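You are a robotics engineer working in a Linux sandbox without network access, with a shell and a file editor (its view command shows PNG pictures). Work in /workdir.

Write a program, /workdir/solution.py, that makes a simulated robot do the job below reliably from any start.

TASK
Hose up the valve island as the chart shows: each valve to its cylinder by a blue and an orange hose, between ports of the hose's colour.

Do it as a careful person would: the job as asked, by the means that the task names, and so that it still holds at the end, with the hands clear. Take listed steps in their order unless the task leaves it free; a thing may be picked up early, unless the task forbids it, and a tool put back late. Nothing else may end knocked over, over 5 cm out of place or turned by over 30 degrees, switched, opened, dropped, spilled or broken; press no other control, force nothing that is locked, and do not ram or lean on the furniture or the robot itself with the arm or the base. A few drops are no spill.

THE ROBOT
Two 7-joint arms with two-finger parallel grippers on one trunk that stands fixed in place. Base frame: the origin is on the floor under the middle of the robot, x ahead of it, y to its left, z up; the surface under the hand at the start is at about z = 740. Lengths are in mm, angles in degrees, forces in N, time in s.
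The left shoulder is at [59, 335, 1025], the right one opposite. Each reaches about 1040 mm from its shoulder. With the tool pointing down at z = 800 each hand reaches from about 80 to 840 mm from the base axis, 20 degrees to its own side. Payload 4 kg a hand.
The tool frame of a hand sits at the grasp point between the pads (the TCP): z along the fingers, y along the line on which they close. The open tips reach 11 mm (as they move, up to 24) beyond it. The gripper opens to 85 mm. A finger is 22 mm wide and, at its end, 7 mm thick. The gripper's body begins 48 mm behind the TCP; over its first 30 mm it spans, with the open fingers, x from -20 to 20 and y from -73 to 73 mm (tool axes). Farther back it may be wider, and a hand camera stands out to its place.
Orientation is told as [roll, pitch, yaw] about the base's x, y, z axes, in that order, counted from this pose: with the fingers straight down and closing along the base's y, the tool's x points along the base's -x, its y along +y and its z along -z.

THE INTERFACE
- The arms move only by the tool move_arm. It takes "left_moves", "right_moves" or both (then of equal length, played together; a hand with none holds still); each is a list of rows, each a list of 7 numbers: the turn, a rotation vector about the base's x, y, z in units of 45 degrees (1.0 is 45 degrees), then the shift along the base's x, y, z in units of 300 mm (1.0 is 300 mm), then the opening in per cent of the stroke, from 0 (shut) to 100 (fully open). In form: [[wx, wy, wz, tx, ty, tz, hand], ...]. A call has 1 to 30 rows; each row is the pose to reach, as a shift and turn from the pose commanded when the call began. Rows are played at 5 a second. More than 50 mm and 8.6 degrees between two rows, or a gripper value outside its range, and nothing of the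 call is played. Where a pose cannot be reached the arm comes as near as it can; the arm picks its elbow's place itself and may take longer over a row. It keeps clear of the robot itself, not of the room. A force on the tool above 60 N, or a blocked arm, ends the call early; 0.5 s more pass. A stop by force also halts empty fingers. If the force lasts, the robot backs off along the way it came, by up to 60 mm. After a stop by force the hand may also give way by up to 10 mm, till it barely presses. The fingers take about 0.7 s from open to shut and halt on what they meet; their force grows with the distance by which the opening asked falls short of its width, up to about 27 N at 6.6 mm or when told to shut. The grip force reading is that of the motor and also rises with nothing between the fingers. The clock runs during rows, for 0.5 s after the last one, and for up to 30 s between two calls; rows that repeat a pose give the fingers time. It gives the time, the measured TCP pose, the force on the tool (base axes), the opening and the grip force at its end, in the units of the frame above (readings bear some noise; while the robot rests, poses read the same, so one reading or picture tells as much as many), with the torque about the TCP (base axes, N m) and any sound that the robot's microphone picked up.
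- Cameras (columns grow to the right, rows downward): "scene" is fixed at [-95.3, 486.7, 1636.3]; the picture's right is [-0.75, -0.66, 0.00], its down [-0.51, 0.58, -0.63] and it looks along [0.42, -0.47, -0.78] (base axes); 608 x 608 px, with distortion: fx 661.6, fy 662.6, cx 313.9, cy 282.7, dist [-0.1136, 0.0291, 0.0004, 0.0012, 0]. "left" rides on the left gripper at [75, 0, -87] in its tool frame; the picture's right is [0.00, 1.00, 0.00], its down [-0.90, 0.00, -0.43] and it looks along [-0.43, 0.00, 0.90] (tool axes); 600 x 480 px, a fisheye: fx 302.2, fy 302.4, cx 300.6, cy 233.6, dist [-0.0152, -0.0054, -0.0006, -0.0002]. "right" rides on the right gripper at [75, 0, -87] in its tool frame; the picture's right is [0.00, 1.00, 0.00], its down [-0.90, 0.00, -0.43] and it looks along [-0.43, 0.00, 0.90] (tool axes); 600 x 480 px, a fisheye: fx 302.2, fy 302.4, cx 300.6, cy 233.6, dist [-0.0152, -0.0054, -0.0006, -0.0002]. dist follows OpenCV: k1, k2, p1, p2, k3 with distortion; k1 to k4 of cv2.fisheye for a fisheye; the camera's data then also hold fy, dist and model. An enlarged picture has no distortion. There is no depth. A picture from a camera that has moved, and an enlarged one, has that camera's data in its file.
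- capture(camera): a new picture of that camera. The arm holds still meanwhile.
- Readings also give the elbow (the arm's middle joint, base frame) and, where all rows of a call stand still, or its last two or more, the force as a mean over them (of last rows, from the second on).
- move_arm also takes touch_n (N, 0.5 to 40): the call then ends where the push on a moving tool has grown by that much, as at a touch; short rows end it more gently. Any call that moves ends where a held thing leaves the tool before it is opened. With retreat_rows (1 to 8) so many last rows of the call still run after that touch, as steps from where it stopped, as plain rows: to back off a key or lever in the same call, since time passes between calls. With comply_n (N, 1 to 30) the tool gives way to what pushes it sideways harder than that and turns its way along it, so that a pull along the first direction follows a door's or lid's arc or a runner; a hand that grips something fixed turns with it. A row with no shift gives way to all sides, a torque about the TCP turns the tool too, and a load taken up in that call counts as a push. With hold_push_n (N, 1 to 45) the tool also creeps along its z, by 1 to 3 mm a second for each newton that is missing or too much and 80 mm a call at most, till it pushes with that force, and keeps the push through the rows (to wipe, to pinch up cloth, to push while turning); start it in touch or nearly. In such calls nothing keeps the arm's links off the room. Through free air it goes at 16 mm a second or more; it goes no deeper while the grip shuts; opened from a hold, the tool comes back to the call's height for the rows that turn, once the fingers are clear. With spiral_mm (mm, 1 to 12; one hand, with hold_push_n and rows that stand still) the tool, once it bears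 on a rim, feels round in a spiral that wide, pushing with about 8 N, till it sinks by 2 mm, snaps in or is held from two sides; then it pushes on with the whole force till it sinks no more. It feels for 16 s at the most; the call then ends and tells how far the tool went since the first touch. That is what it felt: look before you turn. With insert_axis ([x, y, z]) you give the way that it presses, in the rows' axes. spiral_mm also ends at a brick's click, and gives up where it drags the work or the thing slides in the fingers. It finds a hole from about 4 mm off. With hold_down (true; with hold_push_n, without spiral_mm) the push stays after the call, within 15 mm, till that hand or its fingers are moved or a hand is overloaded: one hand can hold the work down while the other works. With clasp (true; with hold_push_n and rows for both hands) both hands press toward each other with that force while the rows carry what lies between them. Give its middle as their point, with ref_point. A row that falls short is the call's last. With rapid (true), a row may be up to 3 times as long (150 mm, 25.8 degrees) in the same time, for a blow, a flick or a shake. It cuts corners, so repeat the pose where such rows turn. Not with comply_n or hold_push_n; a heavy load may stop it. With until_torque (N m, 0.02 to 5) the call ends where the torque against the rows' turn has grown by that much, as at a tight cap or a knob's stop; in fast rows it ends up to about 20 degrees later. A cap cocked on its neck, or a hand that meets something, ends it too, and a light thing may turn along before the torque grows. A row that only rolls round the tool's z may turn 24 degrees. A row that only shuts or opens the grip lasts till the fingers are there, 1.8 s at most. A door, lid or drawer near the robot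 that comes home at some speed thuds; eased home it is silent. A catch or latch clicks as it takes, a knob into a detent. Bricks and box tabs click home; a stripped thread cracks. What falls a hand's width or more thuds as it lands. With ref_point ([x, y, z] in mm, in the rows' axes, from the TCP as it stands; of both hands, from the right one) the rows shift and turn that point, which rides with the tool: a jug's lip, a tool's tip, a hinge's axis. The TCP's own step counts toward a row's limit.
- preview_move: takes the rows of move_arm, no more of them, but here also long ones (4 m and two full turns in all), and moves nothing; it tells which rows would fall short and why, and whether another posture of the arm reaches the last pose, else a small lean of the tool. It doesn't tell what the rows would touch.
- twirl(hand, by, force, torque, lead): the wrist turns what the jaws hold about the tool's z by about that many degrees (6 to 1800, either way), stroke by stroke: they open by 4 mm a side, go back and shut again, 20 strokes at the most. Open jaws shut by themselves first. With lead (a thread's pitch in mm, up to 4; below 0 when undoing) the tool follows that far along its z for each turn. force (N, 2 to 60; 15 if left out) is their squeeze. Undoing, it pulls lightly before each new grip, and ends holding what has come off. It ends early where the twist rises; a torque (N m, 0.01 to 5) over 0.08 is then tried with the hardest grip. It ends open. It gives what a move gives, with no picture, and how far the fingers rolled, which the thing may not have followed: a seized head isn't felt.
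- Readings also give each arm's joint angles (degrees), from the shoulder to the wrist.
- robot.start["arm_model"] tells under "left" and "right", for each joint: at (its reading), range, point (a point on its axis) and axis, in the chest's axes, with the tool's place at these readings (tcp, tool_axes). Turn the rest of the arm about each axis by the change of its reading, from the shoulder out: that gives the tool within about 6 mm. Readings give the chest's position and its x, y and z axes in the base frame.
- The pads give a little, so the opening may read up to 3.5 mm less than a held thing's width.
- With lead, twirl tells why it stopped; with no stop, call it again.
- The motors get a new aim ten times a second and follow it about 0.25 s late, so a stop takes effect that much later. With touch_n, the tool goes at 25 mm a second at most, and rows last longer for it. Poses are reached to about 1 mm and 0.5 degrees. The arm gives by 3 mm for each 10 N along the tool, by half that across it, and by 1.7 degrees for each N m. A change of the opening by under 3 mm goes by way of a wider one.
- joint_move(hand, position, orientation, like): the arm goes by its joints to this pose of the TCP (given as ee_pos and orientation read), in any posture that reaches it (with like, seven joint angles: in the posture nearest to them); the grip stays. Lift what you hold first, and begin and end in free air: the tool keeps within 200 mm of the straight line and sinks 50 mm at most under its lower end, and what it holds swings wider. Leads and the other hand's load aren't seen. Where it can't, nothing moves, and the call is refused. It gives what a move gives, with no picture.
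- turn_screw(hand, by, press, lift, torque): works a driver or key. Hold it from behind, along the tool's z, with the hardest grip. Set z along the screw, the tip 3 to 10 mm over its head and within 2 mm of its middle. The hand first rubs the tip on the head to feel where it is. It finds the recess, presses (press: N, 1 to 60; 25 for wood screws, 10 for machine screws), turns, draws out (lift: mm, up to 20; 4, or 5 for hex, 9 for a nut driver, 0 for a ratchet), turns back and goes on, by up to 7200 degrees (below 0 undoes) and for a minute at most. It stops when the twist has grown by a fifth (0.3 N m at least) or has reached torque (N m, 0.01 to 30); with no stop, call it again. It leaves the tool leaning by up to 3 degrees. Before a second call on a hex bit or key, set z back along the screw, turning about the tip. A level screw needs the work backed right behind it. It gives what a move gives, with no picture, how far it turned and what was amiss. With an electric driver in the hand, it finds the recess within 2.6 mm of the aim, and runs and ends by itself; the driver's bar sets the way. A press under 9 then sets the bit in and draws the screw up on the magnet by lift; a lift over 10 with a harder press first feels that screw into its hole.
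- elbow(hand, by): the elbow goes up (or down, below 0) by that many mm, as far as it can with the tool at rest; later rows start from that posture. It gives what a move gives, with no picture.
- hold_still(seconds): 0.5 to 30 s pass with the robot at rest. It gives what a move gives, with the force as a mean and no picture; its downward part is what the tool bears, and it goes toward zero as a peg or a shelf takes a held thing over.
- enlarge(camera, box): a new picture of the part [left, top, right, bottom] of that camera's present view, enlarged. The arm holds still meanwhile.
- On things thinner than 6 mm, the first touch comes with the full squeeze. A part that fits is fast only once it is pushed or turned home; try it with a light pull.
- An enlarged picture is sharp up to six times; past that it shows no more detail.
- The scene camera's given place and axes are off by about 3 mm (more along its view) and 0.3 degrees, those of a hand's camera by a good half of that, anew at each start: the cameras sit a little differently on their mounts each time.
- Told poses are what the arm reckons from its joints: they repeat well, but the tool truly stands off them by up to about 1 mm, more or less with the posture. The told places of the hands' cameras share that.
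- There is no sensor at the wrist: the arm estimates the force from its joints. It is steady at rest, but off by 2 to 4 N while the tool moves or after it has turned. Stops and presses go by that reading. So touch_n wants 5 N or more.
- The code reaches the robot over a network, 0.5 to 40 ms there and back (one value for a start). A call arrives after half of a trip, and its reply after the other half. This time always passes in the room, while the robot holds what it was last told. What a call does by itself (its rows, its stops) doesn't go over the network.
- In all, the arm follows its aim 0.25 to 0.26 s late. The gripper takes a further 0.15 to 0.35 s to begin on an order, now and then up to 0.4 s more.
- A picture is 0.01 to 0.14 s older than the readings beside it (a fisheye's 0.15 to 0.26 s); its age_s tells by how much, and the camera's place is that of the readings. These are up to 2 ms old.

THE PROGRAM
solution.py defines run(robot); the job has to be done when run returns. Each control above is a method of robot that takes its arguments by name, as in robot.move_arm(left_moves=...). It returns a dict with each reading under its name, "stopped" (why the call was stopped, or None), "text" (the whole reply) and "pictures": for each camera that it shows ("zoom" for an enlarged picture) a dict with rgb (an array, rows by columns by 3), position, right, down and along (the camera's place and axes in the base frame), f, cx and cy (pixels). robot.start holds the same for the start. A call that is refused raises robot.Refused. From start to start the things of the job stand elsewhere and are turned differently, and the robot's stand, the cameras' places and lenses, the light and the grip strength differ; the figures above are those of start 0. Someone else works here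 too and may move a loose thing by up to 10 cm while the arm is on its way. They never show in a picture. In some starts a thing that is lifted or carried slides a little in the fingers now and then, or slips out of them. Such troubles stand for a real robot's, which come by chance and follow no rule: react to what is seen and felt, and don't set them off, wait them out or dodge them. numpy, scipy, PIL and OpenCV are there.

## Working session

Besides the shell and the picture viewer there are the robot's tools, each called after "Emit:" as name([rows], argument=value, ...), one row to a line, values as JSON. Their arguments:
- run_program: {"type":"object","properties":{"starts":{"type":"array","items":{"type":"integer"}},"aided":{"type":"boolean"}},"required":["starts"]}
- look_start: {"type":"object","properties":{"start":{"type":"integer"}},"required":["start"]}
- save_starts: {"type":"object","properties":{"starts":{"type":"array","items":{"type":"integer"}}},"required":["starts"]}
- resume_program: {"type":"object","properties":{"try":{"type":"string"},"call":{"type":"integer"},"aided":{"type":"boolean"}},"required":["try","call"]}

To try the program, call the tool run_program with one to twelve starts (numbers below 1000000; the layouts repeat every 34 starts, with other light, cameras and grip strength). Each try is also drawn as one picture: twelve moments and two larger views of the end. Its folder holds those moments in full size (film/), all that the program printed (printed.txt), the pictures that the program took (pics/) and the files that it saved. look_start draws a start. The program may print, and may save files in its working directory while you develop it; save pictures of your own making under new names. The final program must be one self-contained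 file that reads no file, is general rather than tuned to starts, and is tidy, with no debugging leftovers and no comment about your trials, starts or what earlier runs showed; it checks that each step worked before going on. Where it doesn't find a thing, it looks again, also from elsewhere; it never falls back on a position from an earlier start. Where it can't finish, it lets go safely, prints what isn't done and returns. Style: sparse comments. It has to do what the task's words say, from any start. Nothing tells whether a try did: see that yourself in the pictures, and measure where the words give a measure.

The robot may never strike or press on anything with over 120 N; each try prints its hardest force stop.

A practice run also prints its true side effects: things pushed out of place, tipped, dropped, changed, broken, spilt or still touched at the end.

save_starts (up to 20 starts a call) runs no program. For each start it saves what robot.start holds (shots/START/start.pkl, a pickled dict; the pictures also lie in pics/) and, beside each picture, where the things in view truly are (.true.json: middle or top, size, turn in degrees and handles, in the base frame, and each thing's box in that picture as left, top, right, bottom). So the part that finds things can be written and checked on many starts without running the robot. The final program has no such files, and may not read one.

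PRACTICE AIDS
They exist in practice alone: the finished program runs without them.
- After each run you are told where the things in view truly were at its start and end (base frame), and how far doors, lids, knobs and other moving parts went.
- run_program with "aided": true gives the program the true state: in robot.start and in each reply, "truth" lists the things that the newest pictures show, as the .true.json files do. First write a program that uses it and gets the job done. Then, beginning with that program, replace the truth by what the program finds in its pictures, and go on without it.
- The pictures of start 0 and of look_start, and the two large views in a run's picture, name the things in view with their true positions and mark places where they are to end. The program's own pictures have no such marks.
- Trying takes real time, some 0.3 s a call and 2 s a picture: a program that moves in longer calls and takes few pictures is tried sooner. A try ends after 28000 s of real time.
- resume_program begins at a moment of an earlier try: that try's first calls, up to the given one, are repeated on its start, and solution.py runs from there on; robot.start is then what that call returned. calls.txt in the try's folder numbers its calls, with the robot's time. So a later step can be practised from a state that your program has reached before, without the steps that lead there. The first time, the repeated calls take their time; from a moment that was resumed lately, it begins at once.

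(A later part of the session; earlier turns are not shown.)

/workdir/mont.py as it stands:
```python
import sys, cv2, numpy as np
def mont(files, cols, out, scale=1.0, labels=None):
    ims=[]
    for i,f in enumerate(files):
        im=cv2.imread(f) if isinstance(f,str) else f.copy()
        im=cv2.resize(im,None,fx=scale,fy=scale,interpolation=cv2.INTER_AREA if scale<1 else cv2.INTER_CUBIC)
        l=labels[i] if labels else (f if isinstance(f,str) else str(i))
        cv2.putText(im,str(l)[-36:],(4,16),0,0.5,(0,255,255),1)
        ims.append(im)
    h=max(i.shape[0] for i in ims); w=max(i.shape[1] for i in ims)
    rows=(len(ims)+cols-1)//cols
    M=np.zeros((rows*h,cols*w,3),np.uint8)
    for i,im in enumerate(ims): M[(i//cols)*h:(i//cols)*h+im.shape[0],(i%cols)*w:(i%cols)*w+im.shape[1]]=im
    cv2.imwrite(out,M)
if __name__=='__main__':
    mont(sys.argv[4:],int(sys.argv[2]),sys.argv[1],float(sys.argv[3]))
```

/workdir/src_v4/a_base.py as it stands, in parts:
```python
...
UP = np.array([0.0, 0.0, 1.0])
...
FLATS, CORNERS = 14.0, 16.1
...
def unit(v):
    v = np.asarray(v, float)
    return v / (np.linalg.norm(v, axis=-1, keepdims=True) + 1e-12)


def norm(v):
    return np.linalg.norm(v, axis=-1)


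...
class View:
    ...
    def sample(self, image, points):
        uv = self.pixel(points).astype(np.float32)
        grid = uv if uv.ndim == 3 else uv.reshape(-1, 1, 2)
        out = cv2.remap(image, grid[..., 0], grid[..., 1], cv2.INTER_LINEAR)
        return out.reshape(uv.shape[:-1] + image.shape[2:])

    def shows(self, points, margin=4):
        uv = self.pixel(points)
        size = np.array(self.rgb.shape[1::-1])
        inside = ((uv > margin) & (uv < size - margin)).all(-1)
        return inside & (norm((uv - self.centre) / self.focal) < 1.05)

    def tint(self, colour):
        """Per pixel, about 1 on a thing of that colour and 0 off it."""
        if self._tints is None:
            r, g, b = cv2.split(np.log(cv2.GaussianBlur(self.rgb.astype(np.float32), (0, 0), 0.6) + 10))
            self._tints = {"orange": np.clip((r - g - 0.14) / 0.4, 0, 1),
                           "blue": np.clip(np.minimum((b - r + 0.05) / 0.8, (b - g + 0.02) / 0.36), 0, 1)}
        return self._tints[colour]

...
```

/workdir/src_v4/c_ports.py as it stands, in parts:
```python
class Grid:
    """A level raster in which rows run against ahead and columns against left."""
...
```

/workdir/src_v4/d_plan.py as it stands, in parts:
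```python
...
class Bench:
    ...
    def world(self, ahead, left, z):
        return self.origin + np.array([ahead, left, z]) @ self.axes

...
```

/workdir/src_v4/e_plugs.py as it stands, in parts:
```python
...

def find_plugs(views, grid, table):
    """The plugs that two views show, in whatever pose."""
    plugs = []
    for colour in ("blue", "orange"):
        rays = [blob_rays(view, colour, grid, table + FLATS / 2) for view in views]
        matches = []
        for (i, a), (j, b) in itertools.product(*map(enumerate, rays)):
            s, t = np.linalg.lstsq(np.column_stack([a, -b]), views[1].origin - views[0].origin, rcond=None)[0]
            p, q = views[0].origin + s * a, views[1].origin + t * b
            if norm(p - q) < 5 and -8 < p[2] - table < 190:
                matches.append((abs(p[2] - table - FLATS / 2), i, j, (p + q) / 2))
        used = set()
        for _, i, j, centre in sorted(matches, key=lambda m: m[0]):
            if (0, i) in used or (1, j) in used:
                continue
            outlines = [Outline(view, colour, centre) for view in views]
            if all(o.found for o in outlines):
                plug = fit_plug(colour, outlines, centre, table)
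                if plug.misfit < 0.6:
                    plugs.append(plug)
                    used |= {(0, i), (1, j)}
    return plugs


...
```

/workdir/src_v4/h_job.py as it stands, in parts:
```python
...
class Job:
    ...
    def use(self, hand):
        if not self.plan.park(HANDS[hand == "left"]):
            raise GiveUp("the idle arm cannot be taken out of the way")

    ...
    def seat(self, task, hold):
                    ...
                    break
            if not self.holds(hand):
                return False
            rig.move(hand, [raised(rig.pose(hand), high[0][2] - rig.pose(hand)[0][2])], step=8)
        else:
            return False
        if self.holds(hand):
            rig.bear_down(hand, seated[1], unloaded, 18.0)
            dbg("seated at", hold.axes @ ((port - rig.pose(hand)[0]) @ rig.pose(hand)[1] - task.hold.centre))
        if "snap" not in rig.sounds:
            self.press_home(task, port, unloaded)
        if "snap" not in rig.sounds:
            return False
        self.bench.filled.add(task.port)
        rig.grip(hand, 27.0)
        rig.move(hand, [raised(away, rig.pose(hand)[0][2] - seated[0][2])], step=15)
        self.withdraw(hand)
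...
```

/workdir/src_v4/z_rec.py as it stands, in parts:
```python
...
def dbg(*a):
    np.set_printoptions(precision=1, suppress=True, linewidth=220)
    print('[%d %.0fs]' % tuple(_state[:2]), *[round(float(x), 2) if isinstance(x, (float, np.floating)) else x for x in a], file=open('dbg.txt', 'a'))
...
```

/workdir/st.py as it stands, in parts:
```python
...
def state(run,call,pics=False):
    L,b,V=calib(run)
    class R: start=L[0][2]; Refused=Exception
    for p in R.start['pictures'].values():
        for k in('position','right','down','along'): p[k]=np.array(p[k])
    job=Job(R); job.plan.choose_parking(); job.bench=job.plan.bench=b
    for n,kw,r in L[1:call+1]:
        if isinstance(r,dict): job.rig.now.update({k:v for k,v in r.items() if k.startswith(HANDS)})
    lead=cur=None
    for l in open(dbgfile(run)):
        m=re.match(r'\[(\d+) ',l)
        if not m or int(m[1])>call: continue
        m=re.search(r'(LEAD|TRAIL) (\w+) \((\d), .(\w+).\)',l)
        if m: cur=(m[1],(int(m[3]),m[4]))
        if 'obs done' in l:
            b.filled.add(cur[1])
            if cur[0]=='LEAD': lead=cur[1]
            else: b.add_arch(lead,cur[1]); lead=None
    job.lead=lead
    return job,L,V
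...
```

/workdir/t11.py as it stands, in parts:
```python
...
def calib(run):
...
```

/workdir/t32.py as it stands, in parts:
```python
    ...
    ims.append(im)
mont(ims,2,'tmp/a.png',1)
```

```bash
cd /workdir && cat > t40.py <<'E'
import glob,re,numpy as np,sys
np.set_printoptions(precision=2,suppress=True,linewidth=200)
R=[]
for f in sorted(glob.glob(f'runs/{sys.argv[1]}_*/dbg.txt')):
    blk=[]
    for l in open(f):
        l=l.strip()
        if 'LEAD' in l or 'TRAIL' in l or 'SHIFT' in l: blk=[]
        if 'preview' not in l: blk.append(l)
        if 'obs' in l:
            ih=[np.array(re.sub(r'[\[\]]',' ',x.split('in hand')[1]).split(),float) for x in blk if 'in hand [' in x]
            se=[np.array(re.sub(r'[\[\]]',' ',x.split('seated at')[1]).split(),float) for x in blk if 'seated at' in x]
            to=[np.array(x.split('touch [')[1].split(']')[0].split(),float) for x in blk if 'touch [' in x]
            fe=[np.array(x.split('felt [')[1].split(']')[0].split(),float) for x in blk if 'felt [' in x]
            if len(ih)==2 and se and 'obs done' in l:
                R.append([int(f.split('start')[1][:2]),'TRAIL' in blk[0],int(blk[0].split()[-1]),*ih[0],*ih[1],*se[0],len(fe),fe[0][0] if fe else 0,'thumb' in ''.join(blk)])
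R=np.array(R,float); print(R.shape)
import matplotlib; matplotlib.use('Agg'); import matplotlib.pyplot as P
fig,ax=P.subplots(2,3,figsize=(18,11))
for a,(k,n) in zip(ax.flat,((5,'first x2'),(13,'second x2'),(11,'second x0'),(16,'second width fit'),(17,'misfit'),(0,'start'))):
    a.scatter(R[:,k]+np.random.randn(len(R))*.01,R[:,21],c=np.where(R[:,18]<14.5,'r',np.where(R[:,1]>0,'g','b')),s=15+50*R[:,22]); a.set_xlabel(n); a.grid()
P.tight_layout(); P.savefig('tmp/a.png',dpi=80)
E
python3 t40.py 018
```

```text
(147, 25)Traceback (most recent call last):
  File "/workdir/t40.py", line 18, in <module>
    import matplotlib; matplotlib.use('Agg'); import matplotlib.pyplot as P
    ^^^^^^^^^^^^^^^^^
ModuleNotFoundError: No module named 'matplotlib'
```

```bash
cd /workdir && sed -i '/import matplotlib/,$d' t40.py && cat >> t40.py <<'E'
import cv2
from mont import mont
def scat(x,y,c,s,name):
    im=np.full((420,560,3),255,np.uint8); x0,x1=x.min()-.05,x.max()+.05
    f=lambda a,b:(int(30+500*(a-x0)/(x1-x0)),int(210-45*b))
    for b in range(-4,5): cv2.line(im,f(x0,b),f(x1,b),(210,210,210)); cv2.putText(im,str(b),(2,f(x0,b)[1]),0,.4,(0,0,0))
    for a in np.linspace(x0,x1,6): cv2.putText(im,'%.1f'%a,(f(a,0)[0]-10,415),0,.4,(0,0,0))
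    for a,b,k,r in zip(x,y,c,s): cv2.circle(im,f(a,b),int(3+3*r),[(255,0,0),(0,160,0),(0,0,255)][k],1 if r else -1)
    cv2.putText(im,name,(200,20),0,.6,(0,0,0)); return im
c=np.where(R[:,18]<14.5,2,R[:,1]).astype(int)
mont([scat(R[:,k],R[:,21],c,R[:,22],n) for k,n in ((5,'first x2'),(13,'second x2'),(11,'second x0'),(16,'second width fit'),(17,'misfit'),(0,'start'))],3,'tmp/a.png',1)
print(R[:,19:22].mean(0),R[:,19:22].std(0))
E
python3 t40.py 018
```

```text
(147, 25)
[11.77  0.04  0.24] [1.12 0.47 0.95]
```

View /workdir/tmp/a.png

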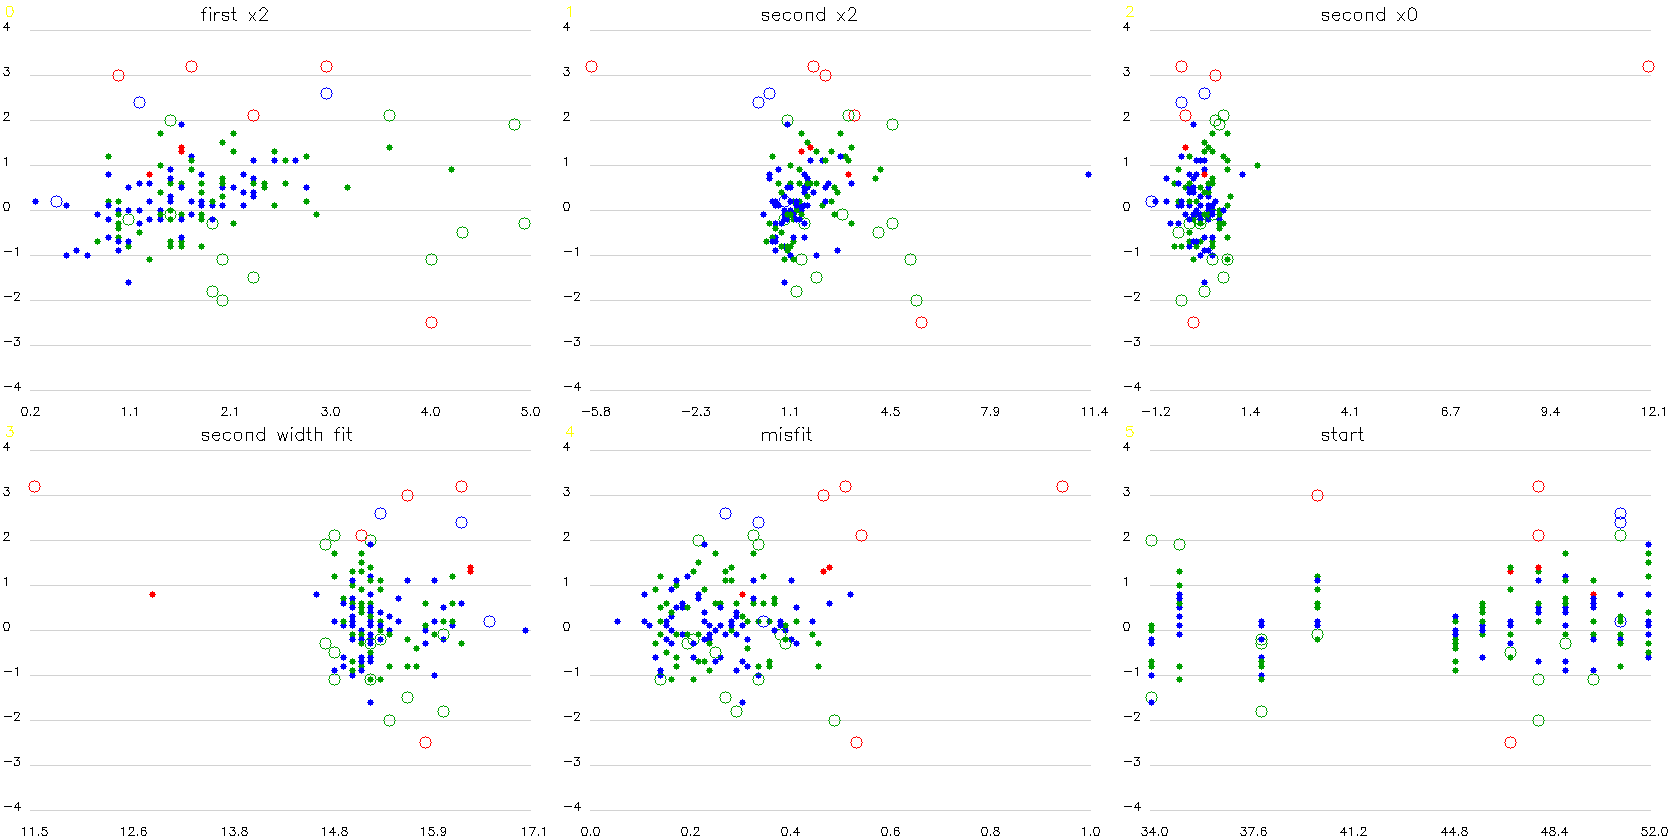

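```bash
cd /workdir && cat > src/f_chart.py <<'E'


def lettering(grey, window):
    """The print within the light field that fills most of the window, cut to its extent; None if there is none."""
    fields = ndimage.label(grey > 0.72 * np.percentile(grey[window], 90))[0]
    field = fields == np.bincount(fields[window].ravel(), fields[window].ravel() > 0).argmax()
    ink = ndimage.binary_opening(ndimage.binary_fill_holes(field) & ~field, np.ones((2, 2)))
    return ink[ndimage.find_objects(ink.astype(int))[0]].astype(np.float32) if ink.sum() > 50 else None


def last_word(text):
    columns = np.flatnonzero(text.any(0))
    word = text[:, columns[np.diff(columns).argmax() + 1]:]
    return word[ndimage.find_objects(word.astype(int))[0]]


def likeness(a, b):
    size = (int(16 * max(a.shape[1] / a.shape[0], b.shape[1] / b.shape[0], 0.7)), 16)
    a, b = (cv2.GaussianBlur(cv2.resize(x, size, interpolation=cv2.INTER_AREA), (0, 0), 0.8) for x in (a, b))
    return float(unit((a - a.mean()).ravel()) @ unit((b - b.mean()).ravel()))


def port_labels(views, bench):
    """For each pair of ports, the print in front of it as each of the views shows it."""
    labels = []
    for i, (port, _) in enumerate(bench.pairs):
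        half = 17 if i in bench.valves else 32
        points = Grid(port, bench.ahead, (-37, -11), (-half, half), 0.25).points(bench.top)
        texts = [lettering(view.sample(view.rgb, points).mean(-1), np.s_[30:-30, 30:-30])
                 for view in views if view.shows(points).all()]
        labels.append([text for text in texts if text is not None])
    return labels


class Sheet:
    """An upright or leaning plane, through these points."""

    def __init__(self, points, ahead):
        self.middle = points.mean(0)
        normal = np.linalg.svd(points - self.middle)[2][2]
        self.normal = normal * np.sign(normal @ ahead)
        self.right = unit(np.cross(self.normal, UP))
        self.down = np.cross(self.normal, self.right)

    def raster(self, middle, width, height, size):
        x, y = (np.arange(-length / 2, length / 2, size) for length in (width, height))
        return middle + x[:, None] * self.right + y[:, None, None] * self.down

    def covers(self, point):
        return abs((point - self.middle) @ self.normal) < 15 and norm(point - self.middle) < 200


def line_ends(view, colour, bench):
    """Lines of sight to the left and right ends of the coloured lines behind the plate, from the top down."""
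    corners = np.array([bench.world(150 + h / 2, u, bench.table + h) for h in (0, 300) for u in (-100, 100)])
    sheet = Sheet(corners, bench.ahead)
    points = sheet.raster(sheet.middle, 1000, 440, 1.0)
    lines = ndimage.label((view.sample(view.tint(colour), points) > 0.45) & view.shows(points))[0]
    ends = []
    for k, box in enumerate(ndimage.find_objects(lines), 1):
        spots = points[box][lines[box] == k]
        along = spots @ sheet.right
        if np.ptp(along) > 60 and len(spots) < 25 * np.ptp(along):
            ends.append([spots[np.abs(along - end) < 10].mean(0) for end in (along.min(), along.max())])
    return unit(np.reshape(sorted(ends, key=lambda pair: -pair[0][2]), (-1, 2, 3)) - view.origin)


def chart_lines(views, colour, bench):
    """The ends of the lines of one colour that both views show above the table."""
    lines = []
    for a, b in itertools.product(*(line_ends(view, colour, bench) for view in views)):
        (left, left_gap), (right, right_gap) = (crossing(views, *rays) for rays in zip(a, b))
        if max(left_gap, right_gap) < 4 and min(left[2], right[2]) > bench.table + 25:
            lines.append((left, right))
    return np.reshape(lines, (-1, 2, 3))


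def read_links(view, sheet, lines, labels):
    """For each line, the two pairs of ports whose labels match the boxes at its ends; None if in doubt."""
    scores = np.zeros((len(lines), 2, len(labels)))
    for i, side in np.ndindex(len(lines), 2):
        way = (2 * side - 1) * sheet.right
        grey = view.sample(view.rgb, sheet.raster(lines[i, side] + 80 * way, 200, 110, 0.5)).mean(-1)
        text = lettering(grey / ndimage.grey_closing(grey + 1, 25), np.s_[100:120, 120:280])
        if text is not None:
            scores[i, side] = [max((likeness(word, label) for label in seen for word in (text, last_word(text))), default=0)
                               for seen in labels]
    dbg("chart", scores.reshape(-1, len(labels)).round(2).tolist())
    links = scores.argmax(-1)
    return links if scores.max(-1).min() > 0.6 and len(np.unique(links)) == len(labels) else None
E
python3 - <<'E'
s=open('/workdir/src/e_plugs.py').read()
s=s.replace('''def find_plugs(views, grid, table):''','''def crossing(views, a, b):
    """Where the lines of sight a and b of two views meet, and by how much they miss each other."""
    s, t = np.linalg.lstsq(np.column_stack([a, -b]), views[1].origin - views[0].origin, rcond=None)[0]
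    p, q = views[0].origin + s * a, views[1].origin + t * b
    return (p + q) / 2, norm(p - q)


def find_plugs(views, grid, table):''')
s=s.replace('''            s, t = np.linalg.lstsq(np.column_stack([a, -b]), views[1].origin - views[0].origin, rcond=None)[0]
            p, q = views[0].origin + s * a, views[1].origin + t * b
            if norm(p - q) < 5 and -8 < p[2] - table < 190:
                matches.append((abs(p[2] - table - FLATS / 2), i, j, (p + q) / 2))
''','''            centre, gap = crossing(views, a, b)
            if gap < 5 and -8 < centre[2] - table < 190:
                matches.append((abs(centre[2] - table - FLATS / 2), i, j, centre))
''')
open('/workdir/src/e_plugs.py','w').write(s)
E
cat > t41.py <<'E'
from t11 import *
from mont import mont
rows=[]
for s in (34,35,38,40,45,46,47,48,49,50,51,52):
    L,b,V=calib(f'018_start{s}')
    cal=[v for i,v in sorted(V.items()) if v.fisheye][-8:]
    lab=port_labels(cal,b)
    print(s,[len(l) for l in lab])
    if s in (34,40,47,52):
        for l in lab:
            im=np.zeros((70,1800,3),np.uint8)+60; x=0
            for t in l:
                t=t[:70]; im[:t.shape[0],x:x+t.shape[1]]=255*t[...,None]; x+=225
            rows.append(im)
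cv2.imwrite('tmp/a.png',np.vstack(rows))
E
python3 t41.py
```

```text
calibration 0.060014986562574 [0.43 0.69 0.19] [4 5 8 8 8 8 8 8 6 7 5 6]
34 [4, 7, 7, 8, 6, 5]
calibration 0.048454437775005715 [0.13 0.15 0.12] [5 4 8 8 8 8 8 8 8 8 6 5]
35 [4, 8, 8, 8, 7, 5]
calibration 0.05228998835885357 [0.11 0.28 0.22] [6 5 8 8 8 8 8 8 8 8 5 5]
38 [5, 7, 8, 8, 7, 5]
calibration 0.054611993380029075 [0.24 0.29 0.24] [2 5 7 8 8 8 8 8 6 8 6 5]
40 [4, 7, 8, 8, 6, 5]
calibration 0.05118048957675066 [0.2  0.37 0.34] [4 4 8 8 8 8 8 8 8 8 5 5]
45 [5, 8, 8, 8, 7, 5]
calibration 0.04443330435306364 [0.1  0.15 0.09] [3 5 7 8 8 8 8 8 6 8 5 5]
46 [5, 7, 8, 8, 6, 5]
calibration 0.05086811848987162 [0.14 0.15 0.22] [3 5 7 8 8 8 8 8 6 8 3 5]
47 [4, 7, 8, 8, 6, 5]
calibration 0.04880945735134982 [0.31 0.37 0.21] [3 4 7 8 8 8 8 8 7 8 4 6]
48 [3, 6, 8, 8, 7, 6]
calibration 0.047871468986372616 [0.25 0.22 0.09] [3 5 8 8 8 8 8 8 7 8 3 6]
49 [4, 7, 7, 8, 7, 6]
calibration 0.054222220753755344 [0.25 0.21 0.2 ] [3 5 7 8 8 8 8 8 7 8 2 6]
50 [4, 5, 7, 8, 7, 5]
calibration 0.05575698969368184 [0.18 0.17 0.18] [2 4 6 8 8 8 8 8 6 8 3 5]
51 [3, 6, 7, 8, 6, 4]
calibration 0.04990422247245787 [0.25 0.16 0.31] [5 5 8 8 8 8 8 8 8 8 6 5]
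52 [6, 7, 8, 8, 7, 5]
```

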